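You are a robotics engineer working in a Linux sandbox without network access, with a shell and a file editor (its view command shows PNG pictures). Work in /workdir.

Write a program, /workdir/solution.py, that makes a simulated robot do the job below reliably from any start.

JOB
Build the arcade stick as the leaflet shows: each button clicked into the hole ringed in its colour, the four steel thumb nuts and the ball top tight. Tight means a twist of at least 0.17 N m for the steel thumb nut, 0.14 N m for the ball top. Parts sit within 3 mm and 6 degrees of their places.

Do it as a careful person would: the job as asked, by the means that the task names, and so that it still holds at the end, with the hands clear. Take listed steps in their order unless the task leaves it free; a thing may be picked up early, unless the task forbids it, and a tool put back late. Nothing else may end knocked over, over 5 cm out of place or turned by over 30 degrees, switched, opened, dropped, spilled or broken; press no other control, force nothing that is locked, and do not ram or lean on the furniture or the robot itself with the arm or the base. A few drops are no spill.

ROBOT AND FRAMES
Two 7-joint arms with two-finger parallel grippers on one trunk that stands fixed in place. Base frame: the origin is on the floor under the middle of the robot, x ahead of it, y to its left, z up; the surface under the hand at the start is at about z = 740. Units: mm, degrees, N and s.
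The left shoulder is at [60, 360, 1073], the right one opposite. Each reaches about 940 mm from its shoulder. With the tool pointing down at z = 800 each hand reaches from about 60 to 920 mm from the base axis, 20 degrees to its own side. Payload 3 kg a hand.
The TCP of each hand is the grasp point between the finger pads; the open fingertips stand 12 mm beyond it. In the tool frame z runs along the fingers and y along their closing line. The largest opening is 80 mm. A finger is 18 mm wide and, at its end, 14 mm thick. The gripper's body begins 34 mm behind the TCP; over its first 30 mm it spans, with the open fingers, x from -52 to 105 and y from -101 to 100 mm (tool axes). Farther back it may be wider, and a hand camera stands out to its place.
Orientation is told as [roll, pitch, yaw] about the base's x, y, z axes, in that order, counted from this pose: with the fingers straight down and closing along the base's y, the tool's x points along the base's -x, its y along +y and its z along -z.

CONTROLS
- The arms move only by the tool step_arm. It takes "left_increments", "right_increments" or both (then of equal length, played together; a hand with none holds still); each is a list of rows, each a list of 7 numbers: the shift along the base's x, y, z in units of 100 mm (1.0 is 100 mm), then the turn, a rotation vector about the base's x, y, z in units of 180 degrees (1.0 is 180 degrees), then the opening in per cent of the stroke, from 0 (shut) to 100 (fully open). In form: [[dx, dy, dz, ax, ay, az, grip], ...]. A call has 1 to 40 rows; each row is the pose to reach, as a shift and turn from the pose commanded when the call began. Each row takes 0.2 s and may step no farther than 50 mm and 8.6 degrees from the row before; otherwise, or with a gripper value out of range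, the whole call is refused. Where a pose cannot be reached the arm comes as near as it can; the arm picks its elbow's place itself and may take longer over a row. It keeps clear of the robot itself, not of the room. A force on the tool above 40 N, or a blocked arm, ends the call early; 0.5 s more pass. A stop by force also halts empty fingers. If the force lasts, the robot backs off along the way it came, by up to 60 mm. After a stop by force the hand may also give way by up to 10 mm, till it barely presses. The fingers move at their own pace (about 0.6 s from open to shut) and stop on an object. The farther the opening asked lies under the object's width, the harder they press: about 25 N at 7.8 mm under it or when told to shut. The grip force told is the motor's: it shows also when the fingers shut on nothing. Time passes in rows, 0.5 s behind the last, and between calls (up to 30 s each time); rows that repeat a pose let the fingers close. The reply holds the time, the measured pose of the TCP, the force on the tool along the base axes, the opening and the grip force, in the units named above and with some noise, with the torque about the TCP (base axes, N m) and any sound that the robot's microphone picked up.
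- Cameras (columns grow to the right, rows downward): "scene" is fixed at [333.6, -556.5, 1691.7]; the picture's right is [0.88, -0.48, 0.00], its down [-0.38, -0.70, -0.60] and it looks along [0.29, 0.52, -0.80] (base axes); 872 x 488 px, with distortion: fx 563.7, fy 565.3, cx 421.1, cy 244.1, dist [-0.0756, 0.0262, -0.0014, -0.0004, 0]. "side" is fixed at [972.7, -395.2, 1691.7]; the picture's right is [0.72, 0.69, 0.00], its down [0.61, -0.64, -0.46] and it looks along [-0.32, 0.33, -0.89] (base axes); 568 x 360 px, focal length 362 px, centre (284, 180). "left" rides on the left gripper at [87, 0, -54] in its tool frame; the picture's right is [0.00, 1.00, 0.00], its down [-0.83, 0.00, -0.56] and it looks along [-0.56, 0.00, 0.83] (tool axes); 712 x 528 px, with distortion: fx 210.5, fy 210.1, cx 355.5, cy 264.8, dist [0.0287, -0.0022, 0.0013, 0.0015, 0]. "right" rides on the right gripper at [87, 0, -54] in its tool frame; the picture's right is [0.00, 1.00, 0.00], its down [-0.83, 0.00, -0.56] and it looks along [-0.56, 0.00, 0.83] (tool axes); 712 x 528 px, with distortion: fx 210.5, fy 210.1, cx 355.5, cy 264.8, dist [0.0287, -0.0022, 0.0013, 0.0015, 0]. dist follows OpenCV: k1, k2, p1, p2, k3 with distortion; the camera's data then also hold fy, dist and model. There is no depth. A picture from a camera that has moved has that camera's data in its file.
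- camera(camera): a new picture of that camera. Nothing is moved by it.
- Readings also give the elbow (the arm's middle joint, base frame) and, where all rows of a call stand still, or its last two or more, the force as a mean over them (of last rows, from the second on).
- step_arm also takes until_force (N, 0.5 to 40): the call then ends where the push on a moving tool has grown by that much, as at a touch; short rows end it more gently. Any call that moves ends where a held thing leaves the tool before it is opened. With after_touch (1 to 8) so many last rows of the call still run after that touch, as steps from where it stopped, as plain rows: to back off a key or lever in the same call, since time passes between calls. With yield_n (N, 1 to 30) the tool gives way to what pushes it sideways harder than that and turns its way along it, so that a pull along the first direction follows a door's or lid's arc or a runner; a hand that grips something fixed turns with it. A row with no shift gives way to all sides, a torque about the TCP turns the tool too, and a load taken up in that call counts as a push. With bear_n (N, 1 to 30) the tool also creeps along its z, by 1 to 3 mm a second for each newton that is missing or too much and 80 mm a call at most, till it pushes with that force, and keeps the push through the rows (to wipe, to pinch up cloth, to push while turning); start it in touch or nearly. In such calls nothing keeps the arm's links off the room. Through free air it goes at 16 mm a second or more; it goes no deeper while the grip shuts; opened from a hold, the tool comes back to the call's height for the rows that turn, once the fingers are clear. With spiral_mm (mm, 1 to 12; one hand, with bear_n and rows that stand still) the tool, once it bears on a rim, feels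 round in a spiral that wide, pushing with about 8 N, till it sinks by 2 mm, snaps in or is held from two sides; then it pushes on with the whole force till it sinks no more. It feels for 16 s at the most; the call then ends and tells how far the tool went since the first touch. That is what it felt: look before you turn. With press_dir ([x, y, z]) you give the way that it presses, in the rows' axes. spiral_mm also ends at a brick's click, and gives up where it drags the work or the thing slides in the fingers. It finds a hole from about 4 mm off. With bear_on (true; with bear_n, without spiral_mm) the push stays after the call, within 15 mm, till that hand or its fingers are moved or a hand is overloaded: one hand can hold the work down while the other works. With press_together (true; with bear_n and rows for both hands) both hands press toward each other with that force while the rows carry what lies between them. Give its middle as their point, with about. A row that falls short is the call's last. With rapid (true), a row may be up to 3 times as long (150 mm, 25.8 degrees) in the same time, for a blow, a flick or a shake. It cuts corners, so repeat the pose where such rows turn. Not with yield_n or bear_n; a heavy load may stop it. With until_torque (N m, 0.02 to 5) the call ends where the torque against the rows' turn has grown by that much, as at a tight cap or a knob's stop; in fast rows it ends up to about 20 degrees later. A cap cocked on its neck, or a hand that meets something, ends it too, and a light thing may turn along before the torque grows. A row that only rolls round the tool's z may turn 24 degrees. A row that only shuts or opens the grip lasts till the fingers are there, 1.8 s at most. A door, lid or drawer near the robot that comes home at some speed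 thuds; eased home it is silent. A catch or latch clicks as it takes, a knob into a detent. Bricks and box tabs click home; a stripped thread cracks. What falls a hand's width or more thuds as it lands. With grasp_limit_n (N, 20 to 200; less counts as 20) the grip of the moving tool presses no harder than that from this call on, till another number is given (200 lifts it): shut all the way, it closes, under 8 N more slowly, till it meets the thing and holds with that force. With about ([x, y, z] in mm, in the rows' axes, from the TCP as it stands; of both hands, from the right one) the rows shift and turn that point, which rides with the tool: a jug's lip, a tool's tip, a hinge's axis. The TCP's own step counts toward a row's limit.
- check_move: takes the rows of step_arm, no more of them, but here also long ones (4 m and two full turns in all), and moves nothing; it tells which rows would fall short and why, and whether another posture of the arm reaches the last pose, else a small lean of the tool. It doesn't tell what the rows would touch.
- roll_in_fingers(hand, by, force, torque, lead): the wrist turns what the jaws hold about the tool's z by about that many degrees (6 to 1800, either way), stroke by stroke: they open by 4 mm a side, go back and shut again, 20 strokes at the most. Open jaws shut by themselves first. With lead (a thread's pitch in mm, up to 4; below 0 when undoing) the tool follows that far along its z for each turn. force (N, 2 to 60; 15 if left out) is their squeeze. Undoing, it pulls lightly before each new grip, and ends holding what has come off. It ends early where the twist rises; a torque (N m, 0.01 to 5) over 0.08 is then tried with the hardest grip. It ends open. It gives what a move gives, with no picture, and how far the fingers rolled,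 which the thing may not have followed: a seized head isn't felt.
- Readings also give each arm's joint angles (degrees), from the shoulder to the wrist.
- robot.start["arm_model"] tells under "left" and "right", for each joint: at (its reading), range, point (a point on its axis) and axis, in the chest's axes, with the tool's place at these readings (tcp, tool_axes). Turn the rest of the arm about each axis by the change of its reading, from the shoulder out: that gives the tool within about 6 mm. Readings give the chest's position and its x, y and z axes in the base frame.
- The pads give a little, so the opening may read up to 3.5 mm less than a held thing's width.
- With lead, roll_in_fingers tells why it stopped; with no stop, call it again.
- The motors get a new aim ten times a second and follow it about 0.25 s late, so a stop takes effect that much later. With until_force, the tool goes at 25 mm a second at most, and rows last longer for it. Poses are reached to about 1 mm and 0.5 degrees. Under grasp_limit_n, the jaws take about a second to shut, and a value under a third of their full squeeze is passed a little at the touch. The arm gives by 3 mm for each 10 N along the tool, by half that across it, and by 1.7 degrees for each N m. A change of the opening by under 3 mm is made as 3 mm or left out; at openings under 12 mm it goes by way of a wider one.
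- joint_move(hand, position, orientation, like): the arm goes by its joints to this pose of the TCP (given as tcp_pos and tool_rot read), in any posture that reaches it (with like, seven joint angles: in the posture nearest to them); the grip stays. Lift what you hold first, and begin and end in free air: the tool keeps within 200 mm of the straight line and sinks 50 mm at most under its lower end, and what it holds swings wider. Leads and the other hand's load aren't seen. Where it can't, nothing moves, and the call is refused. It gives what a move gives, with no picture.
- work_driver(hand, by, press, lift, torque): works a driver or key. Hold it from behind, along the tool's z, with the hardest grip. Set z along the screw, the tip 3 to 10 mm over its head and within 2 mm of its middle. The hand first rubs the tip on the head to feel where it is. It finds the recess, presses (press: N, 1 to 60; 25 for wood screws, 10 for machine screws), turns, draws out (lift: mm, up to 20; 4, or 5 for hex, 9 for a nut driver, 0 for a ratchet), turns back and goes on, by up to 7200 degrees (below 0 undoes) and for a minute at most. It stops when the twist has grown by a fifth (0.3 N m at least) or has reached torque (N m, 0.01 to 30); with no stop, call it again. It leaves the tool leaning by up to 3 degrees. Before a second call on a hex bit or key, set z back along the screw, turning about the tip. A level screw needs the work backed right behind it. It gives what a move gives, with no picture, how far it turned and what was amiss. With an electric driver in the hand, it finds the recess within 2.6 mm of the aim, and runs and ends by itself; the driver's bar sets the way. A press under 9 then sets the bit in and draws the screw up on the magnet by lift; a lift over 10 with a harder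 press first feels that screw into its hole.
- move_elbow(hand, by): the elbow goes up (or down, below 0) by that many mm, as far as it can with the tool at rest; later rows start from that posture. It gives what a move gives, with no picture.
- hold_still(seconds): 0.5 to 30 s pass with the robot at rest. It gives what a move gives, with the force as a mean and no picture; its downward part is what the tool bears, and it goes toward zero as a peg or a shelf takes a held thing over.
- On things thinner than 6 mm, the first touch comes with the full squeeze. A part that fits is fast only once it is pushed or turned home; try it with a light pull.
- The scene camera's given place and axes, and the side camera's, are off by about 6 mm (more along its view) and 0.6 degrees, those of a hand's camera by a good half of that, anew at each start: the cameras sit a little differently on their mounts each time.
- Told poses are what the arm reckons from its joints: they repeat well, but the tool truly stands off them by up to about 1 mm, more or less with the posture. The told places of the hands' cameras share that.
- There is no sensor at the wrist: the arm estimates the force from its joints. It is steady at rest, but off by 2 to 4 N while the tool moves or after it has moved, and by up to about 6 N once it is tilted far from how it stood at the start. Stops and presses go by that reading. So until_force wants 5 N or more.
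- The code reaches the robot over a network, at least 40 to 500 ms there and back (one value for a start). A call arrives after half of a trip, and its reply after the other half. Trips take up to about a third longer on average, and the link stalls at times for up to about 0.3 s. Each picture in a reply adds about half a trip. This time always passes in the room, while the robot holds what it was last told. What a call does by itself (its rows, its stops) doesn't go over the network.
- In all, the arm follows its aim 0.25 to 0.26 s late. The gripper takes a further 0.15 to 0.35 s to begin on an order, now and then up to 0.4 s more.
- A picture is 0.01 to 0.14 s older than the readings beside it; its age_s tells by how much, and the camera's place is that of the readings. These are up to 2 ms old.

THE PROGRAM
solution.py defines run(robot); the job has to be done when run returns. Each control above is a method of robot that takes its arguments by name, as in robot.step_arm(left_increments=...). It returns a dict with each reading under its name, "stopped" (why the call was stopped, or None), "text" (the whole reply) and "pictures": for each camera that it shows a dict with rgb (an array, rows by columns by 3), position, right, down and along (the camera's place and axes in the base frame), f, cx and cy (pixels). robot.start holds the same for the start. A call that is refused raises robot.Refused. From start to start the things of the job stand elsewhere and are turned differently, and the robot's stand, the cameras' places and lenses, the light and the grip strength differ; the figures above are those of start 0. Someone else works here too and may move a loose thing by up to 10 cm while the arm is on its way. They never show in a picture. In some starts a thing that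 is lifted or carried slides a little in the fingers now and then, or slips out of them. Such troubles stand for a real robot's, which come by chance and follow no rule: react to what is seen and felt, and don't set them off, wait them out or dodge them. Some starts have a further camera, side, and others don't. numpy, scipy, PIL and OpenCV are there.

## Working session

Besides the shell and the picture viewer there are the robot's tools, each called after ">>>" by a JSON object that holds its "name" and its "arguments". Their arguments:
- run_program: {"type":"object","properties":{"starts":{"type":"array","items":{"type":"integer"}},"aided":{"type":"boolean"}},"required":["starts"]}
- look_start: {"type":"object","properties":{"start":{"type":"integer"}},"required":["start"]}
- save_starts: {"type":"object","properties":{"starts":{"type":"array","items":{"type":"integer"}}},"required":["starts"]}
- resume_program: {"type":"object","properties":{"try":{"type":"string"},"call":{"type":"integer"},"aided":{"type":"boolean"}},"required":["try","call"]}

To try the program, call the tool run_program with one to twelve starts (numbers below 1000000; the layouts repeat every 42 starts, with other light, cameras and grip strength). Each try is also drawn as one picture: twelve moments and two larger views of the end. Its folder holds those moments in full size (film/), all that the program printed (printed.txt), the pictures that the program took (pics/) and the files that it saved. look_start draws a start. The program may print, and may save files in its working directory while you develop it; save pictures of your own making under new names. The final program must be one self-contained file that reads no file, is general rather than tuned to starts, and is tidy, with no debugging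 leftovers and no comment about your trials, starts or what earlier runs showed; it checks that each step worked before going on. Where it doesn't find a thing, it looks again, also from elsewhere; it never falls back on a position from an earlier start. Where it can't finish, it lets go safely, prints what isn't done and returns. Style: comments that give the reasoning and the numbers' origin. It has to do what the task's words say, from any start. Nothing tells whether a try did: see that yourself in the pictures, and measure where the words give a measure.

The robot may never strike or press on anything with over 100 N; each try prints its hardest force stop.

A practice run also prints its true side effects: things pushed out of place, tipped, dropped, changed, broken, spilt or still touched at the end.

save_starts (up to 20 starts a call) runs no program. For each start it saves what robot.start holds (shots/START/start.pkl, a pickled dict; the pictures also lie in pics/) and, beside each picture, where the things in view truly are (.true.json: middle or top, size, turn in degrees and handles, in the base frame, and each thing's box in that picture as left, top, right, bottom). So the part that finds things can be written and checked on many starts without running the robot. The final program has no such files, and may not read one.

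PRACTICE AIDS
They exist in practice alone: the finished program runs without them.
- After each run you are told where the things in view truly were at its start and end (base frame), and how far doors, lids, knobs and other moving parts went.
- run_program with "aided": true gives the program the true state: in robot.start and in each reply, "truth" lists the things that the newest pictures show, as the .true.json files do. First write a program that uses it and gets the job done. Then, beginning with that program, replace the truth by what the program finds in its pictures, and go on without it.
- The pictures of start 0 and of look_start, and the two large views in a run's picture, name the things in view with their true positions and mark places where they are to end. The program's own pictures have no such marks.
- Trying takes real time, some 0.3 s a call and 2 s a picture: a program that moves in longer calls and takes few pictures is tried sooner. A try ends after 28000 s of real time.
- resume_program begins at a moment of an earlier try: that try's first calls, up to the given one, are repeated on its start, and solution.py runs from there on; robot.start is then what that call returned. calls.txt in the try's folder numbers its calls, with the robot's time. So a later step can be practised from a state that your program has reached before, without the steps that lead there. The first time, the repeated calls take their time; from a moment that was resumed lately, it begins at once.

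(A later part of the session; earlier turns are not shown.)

```bash
cd /workdir/dev; cat src/d_find.py
```

```text
# ---------------------------------------------------------------- finding things

CELL = 2.0
MAP_X, MAP_Y = np.arange(200, 1080, CELL), np.arange(-660, 660, CELL)


class Plan:
    """What the views show of level slices over the table, cell by cell."""

    def __init__(self, views):
        self.views, self.slices = views, {}

    def slice(self, height):
        """The colour that each view sees at each cell; beyond 62 degrees from plumb it sees too poorly."""
        if height not in self.slices:
            layers = np.full((len(self.views), len(MAP_X), len(MAP_Y)), UNSEEN, np.uint8)
            cells = grid(MAP_X, MAP_Y, [TABLE_Z + height])
            for layer, view in zip(layers, self.views):
                near = np.linalg.norm(cells[:, :2] - view.eye[:2], axis=1) < 1.9 * (view.eye[2] - TABLE_Z - height)
                layer.ravel()[near] = view.colours_at(cells[near])
            self.slices[height] = layers
        return self.slices[height]

    def share(self, colours, heights):
        """Per cell, the share of sightings with one of these colours; a body fills all its heights."""
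        shares = []
        for height in heights:
            layers = self.slice(height)
            shares.append(np.isin(layers, colours).sum(0) / np.maximum((layers != UNSEEN).sum(0), 1))
        return np.min(shares, axis=0).astype(np.float32)


def spots(share, ground, length, width, count, last_y):
    """The places and yaws at which a rectangle (with no width: a disc) is filled in the map
    share, and has the map ground around it."""
    rim = float(np.clip(0.25 * length, 6, 14))
    half = int((math.hypot(length, width or 0) / 2 + 1.5 * rim) / CELL)
    x, y = np.meshgrid(*[np.arange(-half, half + 1) * CELL] * 2, indexing="ij")
    best, best_yaw = np.full(share.shape, -1, np.float32), np.zeros(share.shape, np.float32)
    for yaw in np.arange(0, 180, min(15.0, 900 / length)) if width else [0.0]:
        cos, sin = math.cos(math.radians(yaw)), math.sin(math.radians(yaw))
        beyond = (np.maximum(np.abs(x * cos + y * sin) - length / 2, np.abs(y * cos - x * sin) - width / 2)
                  if width else np.hypot(x, y) - length / 2)
        inner, outer = beyond < 0, (beyond > CELL) & (beyond < rim)
        match = cv2.filter2D(share, -1, inner / inner.sum()) * (0.1 + cv2.filter2D(ground, -1, outer / outer.sum()))
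        best_yaw[match > best] = yaw
        best = np.maximum(best, match)
    found, best[:, MAP_Y > last_y] = [], -1
    while len(found) < count and best.max() > 0.15:
        i, j = np.unravel_index(best.argmax(), best.shape)
        found.append((MAP_X[i], MAP_Y[j], float(best_yaw[i, j])))
        cv2.circle(best, (int(j), int(i)), int(0.6 * max(width or length, 22) / CELL), -1.0, -1)
    return found


def body_points(part):
    """Points whose hull is the part's coloured body."""
    length, width = part.kind.size
    if width:
        return carry(part.pose, grid([-length / 2, 0, length / 2], [-width / 2, 0, width / 2], part.kind.levels))
    return carry(part.pose, part.shape.cloud)


def best_views(views, part, others=()):
    """Up to three views that see the most of a part from nearest by."""
    points = body_points(part)
    points, ranked = points[::1 + len(points) // 40], []
    for view in views:
        seen = view.sees(points, others).mean()
        if seen > 0.4:
            ranked.append(((np.linalg.norm(view.eye - part.pose[:3, 3]) + gap(view.camera, part.pose)) / seen, view))
    ranked.sort(key=lambda pair: pair[0])
    return [view for cost, view in ranked[:3] if cost < 2 * ranked[0][0]]


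def filling(any_colour, main_colour):
    """How well a part's colours fill a patch, from their shares of it; the main one has to make up 40 %."""
    return np.minimum(any_colour, 2.5 * main_colour)


def colour_match(part, view, others):
    """How well the part's colour fills its outline in a view and ends there, from 0 to 1."""
    pixels = np.clip(view.project(body_points(part)), -2000, 2000)
    outside = np.ones(view.colours.shape, np.uint8)
    cv2.fillConvexPoly(outside, cv2.convexHull(np.round(16 * pixels).astype(np.int32)), 0, shift=4)
    away, depth = cv2.distanceTransform(outside, cv2.DIST_L2, 3), np.linalg.norm(part.pose[:3, 3] - view.eye)

    def colours_in(mask):
        rows, columns = (indices[::1 + mask.sum() // 1000] for indices in np.nonzero(mask))
        if others and len(rows):
            seen = view.sees(view.eye + depth * view.rays(np.stack([columns, rows], 1)), others)
            rows, columns = rows[seen], columns[seen]
        return view.colours[rows, columns]

    body = colours_in((cv2.dilate(outside, np.ones((3, 3))) == 0) & (view.colours != UNSEEN))
    around = colours_in((away > 2) & (away < 5) & (view.colours != UNSEEN))
    if len(body) < 12 or len(around) < 12:
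        return 0.0
    main = part.kind.colours[0]
    filled = filling(np.isin(body, part.kind.colours).mean(), np.mean(body == main))
    blends_in = any(other.kind in FLOORS and other.kind.colours[0] == main and other.covers(part.middle) for other in others)
    return float(filled * (0.75 if blends_in else 1 - 0.6 * np.mean(around == main)))


def board_merit(views):
    """A function that rates poses of the board by the blue on it and beside it. Seen from the
    front its two sockets are not blue; its back is blue all over."""
    face, rim = grid(span(-37, 37, 7), span(-15, 15, 7), [1.7]), rectangle(-42, 42, -20, 20, 1.7)[0]
    sockets = np.concatenate([grid(span(-18, 18, 6), [-12.5], [10.7]), grid([13, 19], [5, 13], [11.7])])
    bare = np.min([solid.distance(face) for solid in BOARD.shape.solids[1:]], axis=0) > 2
    points, beside = np.concatenate([face, rim, sockets]), np.full(len(rim), -1 / len(rim))
    front = np.concatenate([bare / bare.sum(), beside, np.full(len(sockets), -0.4 / len(sockets))])
    back = np.concatenate([np.full(len(face), 1 / len(face)), beside, np.zeros(len(sockets))])
    maps = [cv2.GaussianBlur((view.colours == BLUE).astype(np.float32), (0, 0), 1.0) for view in views]

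    def merit(turns, places):
        moved, total = points @ turns.transpose(0, 2, 1) + places[:, None], 0
        for view, blue in zip(views, maps):
            facing = np.sum((view.eye - places) * turns[:, :, 2], axis=1, keepdims=True) > 0
            total += np.sum(view.sample(view.project(moved), blue) * np.where(facing, front, back), axis=1)
        return total
    return merit


def board_pose(place, views, fallen):
    """On the tray's rails the board lies any way round and askew by up to 35 degrees; after a fall
    it may lie anyhow. From each first guess, a cloud of random poses is drawn in on its best."""
    merit, chance, found = board_merit(views), np.random.default_rng(0), []
    rolls, askew, loose = (range(0, 360, 60), 180, 2) if fallen else ([0], 35, 1)
    for yaw, roll in itertools.product(range(0, 360, 45), rolls):
        middle, spread = np.array([*place, yaw, 0, roll]), np.diag([12.0, 12, 5 * loose, 15, 13 * loose, 13 * loose]) ** 2
        for _ in range(12):
            tries = chance.multivariate_normal(middle, spread, 400)
            tries[:, 4:] = np.clip(tries[:, 4:], [-askew, roll - askew], [askew, roll + askew])
            merits = merit(Rotation.from_euler("ZYX", tries[:, 3:], degrees=True).as_matrix(), tries[:, :3])
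            best = tries[np.argsort(-merits)[:50]]
            middle, spread = best.mean(0), 1.3 * np.cov(best.T)
        found.append((merits.max(), *middle))
    _, x, y, z, yaw, pitch, roll = max(found)
    return upright(x, y, z, yaw) @ turn(0, pitch, 0) @ turn(roll, 0, 0)


def examine(kind, pose, views, reach=6.0, others=()):
    """Fits a kind of part near a pose, and scores how much it looks like one."""
    views = best_views(views, Part(kind, pose), others)
    if not views:
        return Part(kind, pose, 0.0)
    toppled = tilt_of(pose) > 10 and kind is not BALL
    tilts = (toppled or kind in (BOARD, WASHER)) and len(views) > 1     # these two may lie askew on the tray
    spread = (reach, reach, 8, 15, 15) if tilts else (reach, reach, 0.5, 0.1, 0.1)
    spread += (8 if kind.size[1] or toppled else 0,)
    pose = slide(kind.shape, pose, views, reach, others)
    if kind.size[1] or tilts:
        pose, _ = fit(kind.shape, pose, views, spread, 14 if toppled and kind is LEVER else 8, others)
    if kind is BOARD:       # its outline is the same after a half turn, its sockets are not
        both = np.array([pose, pose @ turn(0, 0, 180)])
        pose = both[board_merit(views)(both[:, :3, :3], both[:, :3, 3]).argmax()]
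    part = Part(kind, fit(kind.shape, pose, views, spread, 3, others)[0])
    # The arm's own errors keep the views from agreeing to a pixel, so each is scored with some slack.
    edges = [fit(kind.shape, part.pose, [view], (0.7, 0.7, 0.7, 0.3, 0.3, 0.3), 2, others)[1] for view in views]
    colours = [colour_match(part, view, others) for view in views]
    part.score = float(np.median(edges) * np.median(colours))
    return part


def last_y(known):
    """Beyond the panel's place, to the case's left, stands other people's work with boards of its own."""
    return next((part.pose[1, 3] + 430 for part in known if part.kind is CASE), math.inf)


def board_guesses(plan, known, fallen):
    heights = (*BOARD.feet, 25, 35, 45) if fallen else BOARD.feet
    blue = np.max([plan.share((BLUE,), [height]) for height in heights], axis=0)
    for x, y, _ in spots(blue, np.ones_like(blue), 70, 0, 3 + fallen, last_y(known)):   # two may be the blue buttons
        place = x, y, TABLE_Z + (22 if fallen else 12)
        views = best_views(plan.views, Part(BOARD, upright(*place)), [] if fallen else known)
        if views:
            yield board_pose(place, views, fallen)


def guesses(kind, plan, known):
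    """Poses at which the plan has the colours and size of this kind of part, standing as it was laid out."""
    if kind is BOARD:
        yield from board_guesses(plan, known, False)
        return
    if kind is WASHER:      # on its peg it may hang at a slant, and half under the board
        for tray, yaw in itertools.product([part for part in known if part.kind is TRAY], range(0, 360, 90)):
            yield tray.pose @ upright(*WASHER_PEG, yaw) @ shift(0, 0, -4) @ turn(15, 0, 0)
    for foot in kind.feet:
        levels = [foot + level for level in kind.levels]
        nearby = cv2.blur(plan.share(kind.colours[:1], levels[-1:]), (int(kind.size[0] / 8),) * 2)
        share = np.minimum(plan.share(kind.colours, levels), 3 * nearby)
        ground = np.max([plan.share((TABLE, WOOD)[:1 if kind is TRAY else 2], [level]) for level in levels], axis=0)
        for x, y, yaw in spots(share, ground, *kind.size, kind.count + (2 if kind.size[1] else 8), last_y(known)):
            pose = upright(x, y, TABLE_Z + foot, yaw)
            yield pose
            if kind in (CASE, PANEL, TRAY):
                yield pose @ turn(0, 0, 180)


def likely_tiles(kind, plan, known):
    """The tiles of 20 mm that show a kind's colour over their floor, with that floor's height."""
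    @functools.cache
    def shows(height):
        shares = (cv2.blur(plan.share(colours, [height]), (4, 4)) for colours in (kind.colours, kind.colours[:1]))
        return cv2.dilate(filling(*shares), np.ones((10, 10)))

    near_table = cv2.blur(plan.share((TABLE, WOOD), [0]), (40, 40)) > 0.3
    for i, j in grid(np.arange(0, len(MAP_X), 10), np.arange(0, len(MAP_Y), 10)):
        x, y, floor = MAP_X[i], MAP_Y[j], floor_under(known, MAP_X[i], MAP_Y[j])
        heights = [2 * round((floor - TABLE_Z + level) / 2) for level in kind.levels]
        if (near_table[i, j] or floor > TABLE_Z) and y < last_y(known) and max(shows(z)[i, j] for z in heights) > 0.7:
            yield x, y, floor


def fallen_guesses(kind, plan, known):
    """Poses of a part that has fallen. On the panel a pale one hardly stands out by its colour, so
    each way that it can lie is slid over all likely tiles, and rated by its edges and its colour.
    The best are kept for each way and each floor."""
    if kind is BOARD:
        return list(board_guesses(plan, known, True))
    lies = [kind.shape.laid(turn(0, 0, yaw) @ turn(tilt, 0, 0)) for tilt in kind.tilts
            for yaw in (range(0, 360, 24) if tilt % 180 else range(0, 90, 15) if kind.size[1] else [0])]
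    shifts, tries = grid(span(-10, 10, 1.7), span(-10, 10, 1.7), [0.0]), collections.defaultdict(list)
    body = kind.shape.cloud[::1 + len(kind.shape.cloud) // 30]
    for place in likely_tiles(kind, plan, known):
        screens = [part for part in known if part.kind in (CASE, PANEL)]
        views = best_views(plan.views, Part(kind, shift(*place)), screens)
        for way, lie in enumerate(lies) if len(views) > 1 else []:      # one view alone is easily fooled
            pose = shift(*place) @ lie
            strengths = np.hstack([edge_strengths(kind.shape, pose, view, shifts, across=1.0) for view in views])
            seen = np.array([view.colours_at(carry(pose, body) + shifts[:, None]) for view in views])
            filled = filling(np.isin(seen, kind.colours).mean((0, 2)), np.mean(seen == kind.colours[0], axis=(0, 2)))
            merit = strengths.sum(1) / (strengths.shape[1] + 30) * filled ** 2
            part = Part(kind, shift(*shifts[merit.argmax()]) @ pose, merit.max())
            if not any(coincide(part, other) for other in known):
                tries[way, place[2]].append(part)
    return [part.pose for found in tries.values() for part in sorted(found, key=lambda part: -part.score)[:1 + 20 // len(lies)]]


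def is_sunk(part, known):
    """Whether it would reach into the table or the case's floor: the lever's box looks the same upside down."""
    floor = floor_under([other for other in known if other.kind is CASE], *part.middle[:2])
    return carry(part.pose, part.shape.cloud)[:, 2].min() < floor - 5


def turned_about(part, views, known, screens):
    """A part that has come to rest against something may lie at any slant and height. So from where
    its middle was found it is fitted in turns 22.5 degrees apart; gives the ones that fit best."""
    kind, views, fits = part.kind, best_views(views, part, screens), []
    if len(views) < 2:
        return []
    for tilt, roll in itertools.product(span(0, 180, 22.5), span(0, 67.5, 22.5) if kind.size[1] else [0]):
        for yaw in np.linspace(0, 360, max(1, round(16 * math.sin(math.radians(tilt)))), endpoint=False):
            pose = upright(*part.middle, yaw) @ turn(tilt, 0, 0) @ turn(0, 0, roll) @ shift(*-kind.shape.cloud.mean(0))
            if not is_sunk(Part(kind, shift(0, 0, 10) @ pose), known):
                pose = slide(kind.shape, pose, views, kind.size[0] / 8, screens)
                fits.append(fit(kind.shape, pose, views, (6, 6, 6, 15, 15, 15), kind.size[0] / 4, screens))
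    return [pose for pose, _ in sorted(fits, key=lambda pair: -pair[1])[:10]]


def overlaps(part, other):
    """Whether two findings claim the same place. As laid out only the tray carries things, and the
    board may cover the washer."""
    if TRAY in (part.kind, other.kind) or {part.kind, other.kind} == {BOARD, WASHER}:
        return False
    return part.covers(other.pose[:3, 3]) or other.covers(part.pose[:3, 3])


def coincide(part, other):
    """Fallen parts may lie on any others but not in them, and what is seen on the leaflet is only a picture."""
    if other.kind is LEAFLET:
        return other.covers(part.middle)
    if other.kind is PANEL and part.kind is WASHER:     # a dark hole in its ring looks much like it
        return np.linalg.norm(carry(inverse(other.pose), part.middle)[:2] - BIG_HOLES, axis=1).min() < 6
    if other.kind in (*FLOORS, PANEL_REST):
        return False
    nearest = np.linalg.norm(carry(other.pose, other.shape.cloud) - part.middle, axis=1).min()
    apart = (part.middle - other.middle)[:2 if part.kind.colours[0] == other.kind.colours[0] else 3]
    return nearest < 4 or np.linalg.norm(apart) < 15


GOOD_SCORE = 0.4


def find_fallen(kind, plan, known, screens):
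    """Findings of a part that may lie anyhow. Where the likeliest spots fit poorly, all slants are tried there."""
    def findings(poses, reach):
        parts = [examine(kind, pose, plan.views, reach, screens) for pose in poses]
        parts = [part for part in parts if not any(coincide(part, other) for other in known) and not is_sunk(part, known)]
        return sorted(parts, key=lambda part: -part.score)

    found = left = findings([*guesses(kind, plan, known), *fallen_guesses(kind, plan, known)], 4 + kind.size[0] / 25)
    for _ in range(2 if len(kind.tilts) > 1 else 0):
        if left and left[0].score > 0.2 and max(part.score for part in found) < 0.65:
            slanted = findings(turned_about(left[0], plan.views, known, screens), 1.2)
            found = found + [part for part in slanted if part.score > left[0].score + 0.04]    # more freedom fits better anyway
            left = [part for part in left if np.linalg.norm(part.middle - left[0].middle) > kind.size[0]]
    return found


def resembles(part, other):
    return part.kind is other.kind and np.linalg.norm(part.middle - other.middle) < 10 and tilt_of(inverse(other.pose) @ part.pose) < 40


def find_parts(views, kinds, known=(), fallen=False, ghosts=(), least=GOOD_SCORE):
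    """The best findings of these kinds, no more than the kit has, clear of the known parts.
    ghosts: earlier findings where the fingers shut on nothing."""
    plan, parts, clash = Plan(views), list(known), coincide if fallen else overlaps
    for group in ([CASE], [PANEL], [TRAY, BOARD], KINDS[4:]):       # first those that hide others
        screens, findings = [part for part in parts if part.kind in (CASE, PANEL, BOARD)], []
        for kind in [kind for kind in group if kind in kinds]:
            if fallen and kind not in FLOORS:
                findings += find_fallen(kind, plan, parts, screens)
            else:
                poses = [pose for pose in guesses(kind, plan, parts) if not any(overlaps(Part(kind, pose), other) for other in parts)]
                findings += [examine(kind, pose, views, 4 + kind.size[0] / 25, screens) for pose in poses]
        for part in findings:
            part.score *= 0.6 ** sum(resembles(part, ghost) for ghost in ghosts)
        for part in sorted(findings, key=lambda part: -part.score):
            wanted = sum(other.kind is part.kind for other in parts) < part.kind.count
            if wanted and part.score > least and not any(clash(part, other) for other in parts):
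                parts.append(part)
    return parts[len(known):]


def rolled(ball, yaw, tilt):
    """The pose of the ball with its middle where it is, and its flat turned this far from straight down."""
    return upright(*carry(ball.pose, BALL_MIDDLE * UP), yaw) @ turn(tilt, 0, 0) @ shift(0, 0, -BALL_MIDDLE)


def find_hole(ball, views):
    """The ball's pose with its hole, 6 mm wide, where the views show a spot darker than all round it; or None."""
    poses = np.array([rolled(ball, yaw, tilt) for tilt in span(48, 180, 4)
                      for yaw in np.linspace(0, 360, 1 + int(90 * math.sin(math.radians(tilt))), endpoint=False)])
    rings = np.array([[carry(pose, circle(0, 0, 0, radius)[0]) for radius in (1.4, 4.6)] for pose in poses])
    merits, weights = [], []
    for view in views:
        inner, outer = view.sample(view.project(rings))[..., 0].transpose(1, 0, 2)
        facing = np.sum(unit(poses[:, :3, 3] - view.eye) * poses[:, :3, 2], axis=1)
        merits.append(1 - inner.mean(1) / (np.percentile(outer, 20, axis=1) + 1))
        weights.append(np.maximum(facing - 0.3, 0) * view.sees(poses[:, :3, 3]))
    merit = np.sum(np.multiply(merits, weights), axis=0) / (np.sum(weights, axis=0) + 0.1)
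    say('hole', round(merit.max(), 2), round(tilt_of(poses[merit.argmax()])), poses[merit.argmax(), :3, 2], carry(ball.pose, BALL_MIDDLE * UP))
    return poses[merit.argmax()] if merit.max() > 0.15 else None


def find_leaflet(plan, case):
    """The leaflet faces the robot behind the case and leans back by 25 degrees. Its foot is the
    line with table before it and paper behind it."""
    foot = np.roll(plan.share((TABLE,), [0]), 2, axis=0) * np.roll(plan.share((PALE,), [0]), -2, axis=0)
    foot = cv2.blur(foot, (int(LEAFLET.size[1] / CELL), 3))
    foot[:, np.abs(MAP_Y - case.pose[1, 3]) > 150] = foot[MAP_X < case.pose[0, 3] + 100] = 0
    i, j = np.unravel_index(foot.argmax(), foot.shape)
    if foot[i, j] < 0.25:
        return None
    pose = shift(MAP_X[i], MAP_Y[j], TABLE_Z) @ turn(0, -65, 0) @ shift(150, 0, 0)
    views = [view for view in plan.views if view.eye[0] > MAP_X[i] - 350]
    return Part(LEAFLET, fit(LEAFLET.shape, slide(LEAFLET.shape, pose, views, 15), views, (3, 3, 0, 0, 0, 0.1))[0])


def calibrate(views, case):
    """The true place of a hand's camera in the tool's frame; its told place is several mm off.

    It is fitted to the finger pads and to the case, which lies level and at one spot in all the
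    views. The unknowns: the scene's shift and turn in the tool's frame, the case's shift and
    yaw, and for each view the arm's own error.
    """
    def pads(view):
        bare = view.from_tool()
        bare.fingers = Shape([])
        return pad_shape(view.opening), np.eye(4), bare

    # The fingers have several edges side by side, so all shifts are tried before any is refined.
    shifts = grid(*[span(-12, 12, 1)] * 3)
    best = sum(edge_strengths(*pads(view), shifts, across=1.2).sum(1) for view in views).argmax()
    mount = shift(*-shifts[best]) @ inverse(views[0].tool) @ views[0].camera
    for view in views:
        view.mount_at(mount)
    near = [view for view in views if gap(view.camera, case) < 260]
    case = slide(CASE.shape, case, near, 16)
    spread = np.array([3, 3, 3, 0.4, 0.4, 0.4, 8, 8, 1, 2] + [0.3, 0.3, 0.3, 0.1, 0.1, 0.1] * len(near))
    moved = 0 * spread
    for reach in (6, 5, 4, 3, 2, 2, 1.5, 1.5):
        blocks = [np.insert(edge_rows(*pads(view), reach, 0), [6] * (len(spread) - 6), 0, axis=1) for view in views]
        for k, view in enumerate(near):
            rows = edge_rows(CASE.shape, inverse(view.tool) @ case, view.from_tool(), reach, 0)
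            shifts, turns = rows[:, :3] @ view.tool[:3, :3].T, rows[:, 3:6] @ view.tool[:3, :3].T
            yaws = turns[:, 2] + shifts @ np.cross(UP, (view.tool - case)[:3, 3]) * math.pi / 180
            blocks.append(np.column_stack([rows[:, :6], shifts, yaws, np.kron(np.eye(len(near))[k], rows[:, :6]), rows[:, 6:]]))
        moved[10:] = 0
        step, _ = solve(np.vstack(blocks), spread, moved, reach)
        mount, moved = inverse(nudged(np.eye(4), step[:6])) @ mount, moved + step
        case = nudged(case, np.insert(step[6:10], 3, [0, 0]))
        for view in views:
            view.mount_at(mount)
    return mount
```

```bash
cd /workdir/dev; cat src/e_arm.py src/f_plan.py
```

```text
# ---------------------------------------------------------------- the arms

class Trouble(Exception):
    """Something did not work out; the text says what was seen or felt."""


class Impasse(Trouble):
    """Another try would not help."""


DOWN = np.diag([-1.0, 1.0, -1.0, 1.0])      # the tool's axes when it points down with yaw 0
REACH = 714.0       # from the shoulder to the wrist, 2 mm short of a stretched arm
LOST = "the held thing left the tool"
YAW_PLAY = 152.0    # the last joint turns 164 degrees either way from its middle


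def tool_pose(aim):
    """An aim is x, y, z, the lean about the base's x and y, and a yaw that counts whole turns."""
    return shift(*aim[:3]) @ turn(aim[3], aim[4], 0) @ turn(0, 0, aim[5]) @ DOWN


def raised(pose, height):
    return shift(0, 0, height) @ pose


def at_height(pose, z):
    return raised(pose, z - pose[2, 3])


def is_steep(tool):
    return tilt_of(tool @ DOWN) > 25


def straightened(tool):
    return upright(*tool[:3, 3], yaw_of(tool @ DOWN)) @ DOWN


class Arm:
    def __init__(self, robot, name):
        self.robot, self.name, self.reply = robot, name, robot.start
        self.side = 1 if name == "left" else -1
        self.shoulder = np.array(robot.start["chest position"]) + [60, 360 * self.side, 0]
        self.aim, self.opening = self.aim_for(self.told()), float(self.read("grip_width"))
        self.mount = self.told_mount = inverse(self.told()) @ camera_pose(robot.start["pictures"][name])
        self.table_tint = None
        self.held = None        # the part in the fingers, with its pose in the tool's frame
        self.held_width = 0.0
        self.heard = ""         # the sounds since this was last cleared

    def read(self, key):
        return np.array(self.reply[f"{self.name}_{key}"], float)

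    def told(self):
        pose = shift(*self.read("tcp_pos"))
        pose[:3, :3] = Rotation.from_euler("xyz", self.read("tool_rot"), degrees=True).as_matrix()
        return pose @ DOWN

    @property
    def pose(self):
        return tool_pose(self.aim)

    def to_shoulder(self, pose):
        """From the wrist, across the tool and back along it. The wrist lies 207 behind the TCP and 88 off its axis."""
        x, y, z = (self.shoulder - pose[:3, 3]) @ pose[:3, :3]
        return math.hypot(x, y) - 88, -z - 207

    def stretch(self, pose):
        return math.hypot(*self.to_shoulder(pose))

    def bend(self, pose):
        """The sixth joint's reading with the elbow up, from the triangle of upper arm (326) and forearm (393)."""
        (across, back), far = self.to_shoulder(pose), min(max(self.stretch(pose), 70), REACH)
        return 78 - math.degrees(math.acos((393 ** 2 + far ** 2 - 326 ** 2) / (2 * 393 * far)) + math.atan2(back, across))

    def twist(self, pose):
        """About how far the last joint is from the middle of its range. The forearm is taken to
        come from the shoulder's side, and to slope down the more the elbow is bent."""
        x, y, _ = (self.shoulder + UP * 2 * max(0, REACH - self.stretch(pose)) - pose[:3, 3]) @ pose[:3, :3]
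        return wrap(math.degrees(math.atan2(y, x)) + 45 * self.side)

    def aim_for(self, pose):
        level, (x, y, _) = pose @ DOWN, pose[:3, 3] - self.shoulder
        lean = unit(np.array([-level[1, 2], level[0, 2]])) * tilt_of(level)
        wound = math.degrees(math.atan2(y, x)) - 45 * self.side + self.twist(pose)
        return np.array([*pose[:3, 3], *lean, wound + wrap(yaw_of(level) - wound)])

    def overreach(self, pose):
        """Below 0 where the arm should get there, and stays clear of where the other one is parked.
        A tool that leans outward straightens the wrist, which then runs into its ends."""
        return max(self.stretch(pose) - REACH, abs(self.twist(pose)) - YAW_PLAY - 8, -250 - pose[1, 3] * self.side,
                   min(tilt_of(pose @ DOWN) - 3, 10 - self.bend(pose)))

    def can_follow(self, poses):
        """Asks the robot, which knows its joints' ends, whether a whole way is in reach."""
        aims = self.rows_to(poses, 40)
        steps = self.steps([(aim, self.opening) for aim in aims[::-1][::1 + len(aims) // 40][::-1]])
        return "every row is in reach" in self.robot.check_move(**steps)["text"]

    def drawn_in(self, pose, reach):
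        """The pose, moved back along x until the arm stretches no farther than this."""
        while self.stretch(pose) > reach and pose[0, 3] > 300:
            pose = shift(-4, 0, 0) @ pose
        return pose

    def steps(self, rows):
        back = inverse(self.pose)
        steps = [[*(aim[:3] - self.aim[:3]) / 100, *rotvec_of(tool_pose(aim) @ back) / 180, opening / 0.8]
                 for aim, opening in rows]
        return {self.name + "_increments": np.array(steps).tolist()}

    def order(self, control, **arguments):
        try:
            self.reply = getattr(self.robot, control)(**arguments)
        except self.robot.Refused as refusal:
            raise Trouble(f"the robot refused: {refusal}") from refusal
        self.heard += f" {self.reply.get('heard', '')}"

    def play(self, rows, **guards):
        """Plays (aim, opening) rows. Gives why they were cut short, or None."""
        for first in range(0, len(rows), 40):
            batch = rows[first:first + 40]
            self.order("step_arm", **self.steps(batch), **guards)
            self.aim, self.opening = batch[-1]
            why = self.reply["stopped"] or ("out of reach" if "out of reach" in self.reply["text"] else "")
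            if why:
                self.aim = self.aim_for(self.told())
            if self.held and (LOST in why or self.read("grip_width") < self.held_width / 2):
                name, self.held = self.held.kind.name, None
                raise Trouble(f"the {name} has slipped out of the fingers")
            if why:
                return why
        return None

    def rows_to(self, poses, pace, start=None):
        """Rows of at most pace mm and 8.4 degrees."""
        rows, start = [], self.aim if start is None else start
        for end in map(self.aim_for, poses):
            way = end - start
            count = math.ceil(max(np.linalg.norm(way[:3]) / pace, (np.linalg.norm(way[3:5]) + abs(way[5])) / 8.4))
            rows += [start + way * (k + 1) / count for k in range(count)]
            start = end
        return rows or [start]

    def move(self, *poses, opening=None, pace=40.0, rest=0):
        """Goes through free air by these poses, and stands still for rest rows."""
        aims = self.rows_to(poses, pace)
        why = self.play([(aim, self.opening if opening is None else opening) for aim in aims + aims[-1:] * rest])
        if why and LOST in why and len(poses) == 1:     # told late, of a part that was let go on purpose
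            self.move(*poses, opening=opening, pace=pace, rest=rest)
        elif why:
            raise Trouble(f"the {self.name} arm was stopped on its way: {why}")

    def lift_elbow(self):
        """Near the shoulder the elbow swings aside and stays there, till a joint runs out of range."""
        if 45 < abs(self.read("joint angles")[2]) < 110:
            self.order("move_elbow", hand=self.name, by=200)

    def is_wound_up(self):
        """Passing its upright, the upper arm may go half round between the first and the third joint."""
        return max(np.abs(self.read("joint angles")[[0, 2]])) > 100

    def unwind(self):
        """Takes the posture nearest to the first one; the hand swings wide, so it needs free air."""
        self.order("joint_move", hand=self.name, position=self.read("tcp_pos").tolist(),
                   orientation=self.read("tool_rot").tolist(), like=list(self.robot.start[f"{self.name}_joint angles"]))
        self.aim = self.aim_for(self.told())

    def settle(self, pose):
        """Goes to a pose and makes up for the last tenths of a millimetre, which friction leaves."""
        self.move(pose, pace=10, rest=1)
        if gap(self.told(), pose) > 0.25:
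            self.aim[:2] = self.told()[:2, 3]
            self.move(pose, rest=1)

    def touch(self, pose, force=6.0, pace=1.0):
        """Goes toward a pose till it meets something. Gives how much of the way is left.

        The joints' friction alone sometimes stops it, so a stop counts only when it comes again.
        """
        before = math.inf
        while True:
            why = self.play([(aim, self.opening) for aim in self.rows_to([pose], pace)], until_force=force)
            left = float((pose[:3, 3] - self.told()[:3, 3]) @ pose[:3, 2])
            if not why or left < 1 or left > before - 0.7:
                return left
            before = left

    def rise(self, z):
        """Goes straight up by feel. Gives False where something holds it back."""
        aims = self.rows_to([self.drawn_in(at_height(self.pose, z), REACH)], 5) if z > self.aim[2] else []
        return "force" not in (self.play([(aim, self.opening) for aim in aims], until_force=15) or "")

    def grip(self, opening, **limit):
        """Moves the fingers alone, and gives the opening that they come to."""
        self.play([(self.aim, opening)] * 4, **limit)
        return float(self.read("grip_width"))

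    def feels_twist(self, twist):
        """Has the robot turn what is between the fingers. Gives whether that took this twist."""
        self.order("roll_in_fingers", hand=self.name, by=60, torque=twist, lead=PITCH, force=25)
        self.aim, self.opening = self.aim_for(self.told()), float(self.read("grip_width"))
        return "the twist at the wrist rose" in (self.reply["stopped"] or "")

    def look(self):
        picture = self.robot.camera(camera=self.name)["pictures"][self.name]
        tool = camera_pose(picture) @ inverse(self.told_mount)
        view = View(picture, tool, self.mount, float(self.read("grip_width")), self.table_tint)
        self.table_tint = view.table_tint
        return view


# ---------------------------------------------------------------- choosing grasps

ANY_YAW = tuple(range(0, 360, 15))
SOME_LEAN = tuple(range(-20, 21, 5))


@dataclasses.dataclass
class Grip:
    """A way to hold a part that lets it be set in."""
    place: tuple            # the TCP in the part's frame
    width: float            # what the shut fingers read
    opening: float          # the opening to go down with, and to let go
    yaws: tuple = ANY_YAW
    leans: tuple = (0,)     # about the closing line, for reach or room

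    def hold(self, yaw, lean):
        """The tool in the part's frame. It leans about a point 5 mm up the pads, and rises
        where a finger's corner would come down on what lies under the part."""
        x, y, z = self.place
        angle, floor = math.radians(abs(lean)), min(z - TIP, 3)
        pivot = max(z - TIP + 5, floor + 5 * math.cos(angle) + 9 * math.sin(angle))
        return upright(x, y, pivot, yaw) @ turn(0, lean, 0) @ shift(0, 0, TIP - 5) @ DOWN


GRIPS = {
    # The board is too thin for a sure hold, so it is taken by its long connector: at the ends, or at the sides.
    BOARD: [Grip((0, -14.5, 15), 43.2, 54, (90, 270), SOME_LEAN), Grip((-5, -12.5, 15), 6.3, 18, (0, 180), SOME_LEAN)],
    LEVER: [Grip((0, 0, 62), 8.8, 26, leans=SOME_LEAN)],
    # The web between two holes at the panel's middle: off its rest, or off the table.
    PANEL: [Grip((0.85, -5.25, z), 20, 32, (58, 238)) for z in (4, 12.6)],
    NUT: [Grip((0, 0, 13.2), 21.3, 32)],
    # Held by its plunger, a button is pushed home by the fingertips on its flange.
    SMALL_BUTTON: [Grip((0, 0, 37), 18, 25)],
    **{kind: [Grip((0, 0, 37), 23.2, 30)] for kind in BUTTONS.values()},
    SLEEVE: [Grip((0, 0, 32), 12.8, 24, leans=SOME_LEAN)],
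    WASHER: [Grip((0, 0, 9), 36.4, 48, leans=SOME_LEAN), Grip((0, 0, 12), 36.4, 48)],   # off its peg, or off the table
    BALL: [Grip((0, 0, 19.7), 31.9, 44)],
}

# The gripper's rounded body in four steps, the block on its back, the camera in two, and the wrist.
HAND = [Box(-15, 15, -93, 93, -100, -34), Box(-18, 18, -102, 102, -100, -38), Box(-24, 24, -104, 104, -100, -48),
        Box(-32, 32, -104, 104, -100, -64), Box(-53, 0, -21, 21, -100, -45), Box(74, 98, -16, 16, -100, -49),
        Box(0, 106, -16, 16, -130, -58), Box(-80, 80, -80, 80, -300, -100)]
LEAST_ROOM = 2.0        # twice the usual error of a found part
MOST_DROP = 4.0         # a part may be let go this far over the table, where the fingertips reach below it
BARRED = 100.0          # a cost that no usable grasp comes near


def skyline(parts):
    """The highest point of these parts over every 2 mm cell: all that a hand from above can meet."""
    points = np.concatenate([carry(part.pose, part.shape.cloud) for part in parts])
    points = points[np.argsort(-points[:, 2])]
    return points[np.unique(np.round(points[:, :2] / 2) @ [1, 10000], return_index=True)[1]]


def corners(tool, boxes):
    return carry(tool, np.concatenate([box.corners for box in boxes]))


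def lowest(tool, boxes):
    return corners(tool, boxes)[:, 2].min()


def alike(pose, other):
    return gap(pose, other) < 25 and np.linalg.norm(rotvec_of(inverse(other) @ pose)) < 25


def room(tool, opening, obstacles):
    """The least gap between the gripper and the table or obstacles, up to 25 mm.

    The fingertips may come right down to what lies under them. The body is given 3 mm extra,
    since the things that it passes over are known less well.
    """
    fingers, local = finger_boxes(opening), carry(inverse(tool), obstacles)
    local = local[(local[:, 2] < TIP + 0.3) & (np.abs(local[:, :2]).max(1) < 131)]
    near = local[(np.abs(local[:, 0]) < 34) & (np.abs(local[:, 1]) < opening / 2 + 52)]
    high = local[local[:, 2] < -6]
    return min(*(box.distance(near).min(initial=25) for box in fingers),
               *(box.distance(high).min(initial=28) - 3 for box in HAND),
               lowest(tool, HAND) - TABLE_Z, 10 * (lowest(tool, fingers) - TABLE_Z + 0.5))


def pinch(cloud, tool):
    """What the fingers get hold of when they shut on a cloud of points with the tool about here.

    Gives the tool centred on it, the width, and a flaw that is 0 for a square hold at the
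    pads' middle and 3 or more where the thing might squirt out or be missed.
    """
    local = carry(inverse(tool), cloud)
    swept = local[(np.abs(local[:, 0]) < 10.5) & (local[:, 2] > -6.5) & (local[:, 2] < TIP + 1)]
    sure = swept[(np.abs(swept[:, 0]) < 7.5) & (swept[:, 2] > -3.5) & (swept[:, 2] < TIP - 2.5)]
    if len(sure) < 2 or np.ptp(sure[:, 1]) < 5:
        return tool, 0.0, math.inf
    low, high = sure[:, 1].min(), sure[:, 1].max()
    sides = [sure[np.abs(sure[:, 1] - face) < 1][:, ::2] for face in (low, high)]       # where each pad touches
    askew = np.linalg.norm(sides[0][:, None] - sides[1], axis=2).min() / (high - low)
    astray = max(np.linalg.norm(side.mean(0) - [0, 3]) for side in sides)
    flaw = 8 * askew + (np.ptp(swept[:, 1]) - (high - low)) + (astray / 5) ** 2
    return tool @ shift(0, (low + high) / 2, 0), high - low, flaw


# Which way is up in the tool's frame, for the leans and rolls with which a part may be put down.
UPS = np.array([turn(roll, 0, 0)[:3, :3] @ turn(0, lean, 0)[:3, :3] @ -UP
                for lean in range(-60, 61, 5) for roll in range(-20, 21, 5)])


def best_lie(shape, hold, opening):
    """How a part that is held so is best laid on the plane z = 0, and at what cost. It should
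    stand, or fall on its foot when let go; where the hand can't turn that far, it comes nearer to that."""
    ups = np.vstack([UP, UPS @ hold[:3, :3].T])
    floor = (shape.cloud @ ups.T).min(0)
    body, tips = ((corners(hold, boxes) @ ups.T).min(0) - floor for boxes in (HAND, finger_boxes(opening)))
    tilts, slants = (np.degrees(np.arccos(np.clip(ups @ axis, -1, 1))) for axis in (UP, -hold[:3, 2]))
    costs = (np.where(tilts < shape.steady, 5 * tilts / shape.steady, 10 + tilts / 10) + slants / 20
             + np.maximum(-tips, 0) / 2 + BARRED * ((tips < -MOST_DROP) | (body < 6)))
    best = costs.argmin()
    return shape.laid(turn(*unit(np.cross(ups[best], UP)) * tilts[best])), costs[best]


@dataclasses.dataclass
class Grasp:
    cost: float
    arm: Arm
    part: Part
    hold: np.ndarray        # the tool in the part's frame
    width: float
    opening: float
    mounts: bool            # a Grip; other grasps only take the part to a better spot
    lie: np.ndarray         # how the part is put down, in the frame of its place
    target: np.ndarray = None

    @property
    def tool(self):
        return self.part.pose @ self.hold

    @property
    def standoff(self):
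        """How far back along its z the tool has the fingertips 10 mm clear of the part."""
        local = carry(inverse(self.hold), self.part.shape.cloud)
        return TIP + 10 - local[np.abs(local[:, 0]) < 15, 2].min()


class Planner:
    """Rates ways to take a part by reach and room. shunned: tool poses at which a grasp has failed."""

    def __init__(self, arms, part, others, shunned, way_out=np.eye(4)):
        self.arms, self.part, self.shunned, self.way_out = arms, part, shunned, way_out
        self.obstacles, self.known = skyline(others), {}
        self.nearby = self.obstacles[np.linalg.norm(self.obstacles - part.pose[:3, 3], axis=1) < 220]

    def cost(self, arm, tool, opening, obstacles):
        """Under BARRED where the pose will do; beyond that it still tells how much is amiss."""
        amiss = arm.overreach(tool)
        if amiss > 12:
            return math.inf
        space, stretch, twist = room(tool, opening, obstacles), arm.stretch(tool), abs(arm.twist(tool))
        amiss = max(amiss, 0) + max(LEAST_ROOM - space, 0)
        return (10 / max(space, LEAST_ROOM) + max(0, stretch - 660) / 30 + 0.3 * (twist / YAW_PLAY) ** 4
                + max(0, twist - 135) / 10 + (BARRED + amiss) * (amiss > 0))

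    def rated(self, arm, hold, width, opening, extra, lie=None):
        tool = self.part.pose @ hold
        cost = self.cost(arm, tool, opening, self.nearby) + extra + 3 * sum(alike(tool, bad) for bad in self.shunned)
        if cost < BARRED and gap(self.way_out, np.eye(4)) > 0:
            cost += self.cost(arm, self.way_out @ tool, width + 2, self.nearby)
        return Grasp(cost, arm, self.part, hold, width, opening, lie is None, np.eye(4) if lie is None else lie)

    def grips(self):
        for (rank, grip), arm in itertools.product(enumerate(GRIPS[self.part.kind]), self.arms):
            for yaw, lean in itertools.product(grip.yaws, grip.leans):
                yield self.rated(arm, grip.hold(yaw, lean), grip.width, grip.opening, rank + abs(lean) / 6)

    def pinches(self):
        """Any hold will do to set a part aside. Holds are drawn at random, and the best are varied.

        A hold is the pads' middle, and the hand's yaw, its lean about the closing line and its roll.
        """
        chance, cloud = np.random.default_rng(len(self.shunned)), carry(self.part.pose, self.part.shape.cloud)
        back, tried = inverse(self.part.pose), []

        def rate(draw):
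            tool = upright(*draw[:4]) @ turn(0, draw[4], 0) @ turn(draw[5], 0, 0) @ shift(0, 0, 3) @ DOWN
            arms = [arm for arm in self.arms if arm.overreach(tool) < 30]
            tool, width, flaw = pinch(cloud, tool) if arms else (tool, 0, math.inf)
            if flaw < 8 and width < 68:
                lie, extra = best_lie(self.part.shape, back @ tool, round(width + 9))
                extra += (flaw + BARRED * (flaw > 3) + abs(draw[4]) / 20 + abs(draw[5]) / 6
                          + np.linalg.norm(tool[:2, 3] - cloud[:, :2].mean(0)) / 25)
                tried.extend((self.rated(arm, back @ tool, width - 0.8, round(width + 9), extra, lie), draw) for arm in arms)

        for _ in range(5000):
            rate(np.array([*chance.choice(cloud) + chance.normal(0, 2, 3), chance.uniform(0, 360),
                           chance.uniform(-50, 55), chance.normal(0, 12)]))
        for scale in (1, 1, 0.7, 0.7, 0.4, 0.4):
            for _, draw in sorted(tried, key=lambda pair: pair[0].cost)[:40] * 6:
                rate(draw + scale * chance.normal(0, [2, 2, 1.5, 6, 5, 4]))
        return [grasp for grasp, _ in tried]

    def errands(self, grasps, places):
        """The best of these grasps, each with the two targets that suit its arm best."""
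        for grasp in sorted(grasps, key=lambda grasp: grasp.cost)[:80]:
            # A part that is set aside has to end otherwise than it lay, or nothing is gained.
            targets = [target for target in (place @ grasp.lie for place in places)
                       if grasp.cost < BARRED and (grasp.mounts or not alike(target, self.part.pose))]
            for more, k in sorted((self.end_cost(grasp, target @ grasp.hold), k) for k, target in enumerate(targets))[:2]:
                if more < BARRED:
                    yield dataclasses.replace(grasp, cost=grasp.cost + more, target=targets[k])

    def end_cost(self, grasp, tool):
        drop = min(MOST_DROP, max(0, TABLE_Z - lowest(tool, finger_boxes(grasp.opening))))
        key = grasp.arm.name, grasp.opening, (np.round(tool, 2) + 0.0).tobytes()
            self.known[key] = self.cost(grasp.arm, raised(tool, drop), grasp.opening, self.obstacles) + drop / 2

    def has_way(self, grasp):
        """Whether the hand also has room on its way down to the part, up with it and down to the target."""
        ways = [grasp.tool @ shift(0, 0, -grasp.standoff * share) for share in (0.5, 1)]
        ways += [raised(end, z) for end in (ways[1], self.way_out @ grasp.tool, grasp.target @ grasp.hold) for z in (12, 25, 50)]
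        return all(room(tool, grasp.opening, self.obstacles) >= LEAST_ROOM for tool in ways)
```

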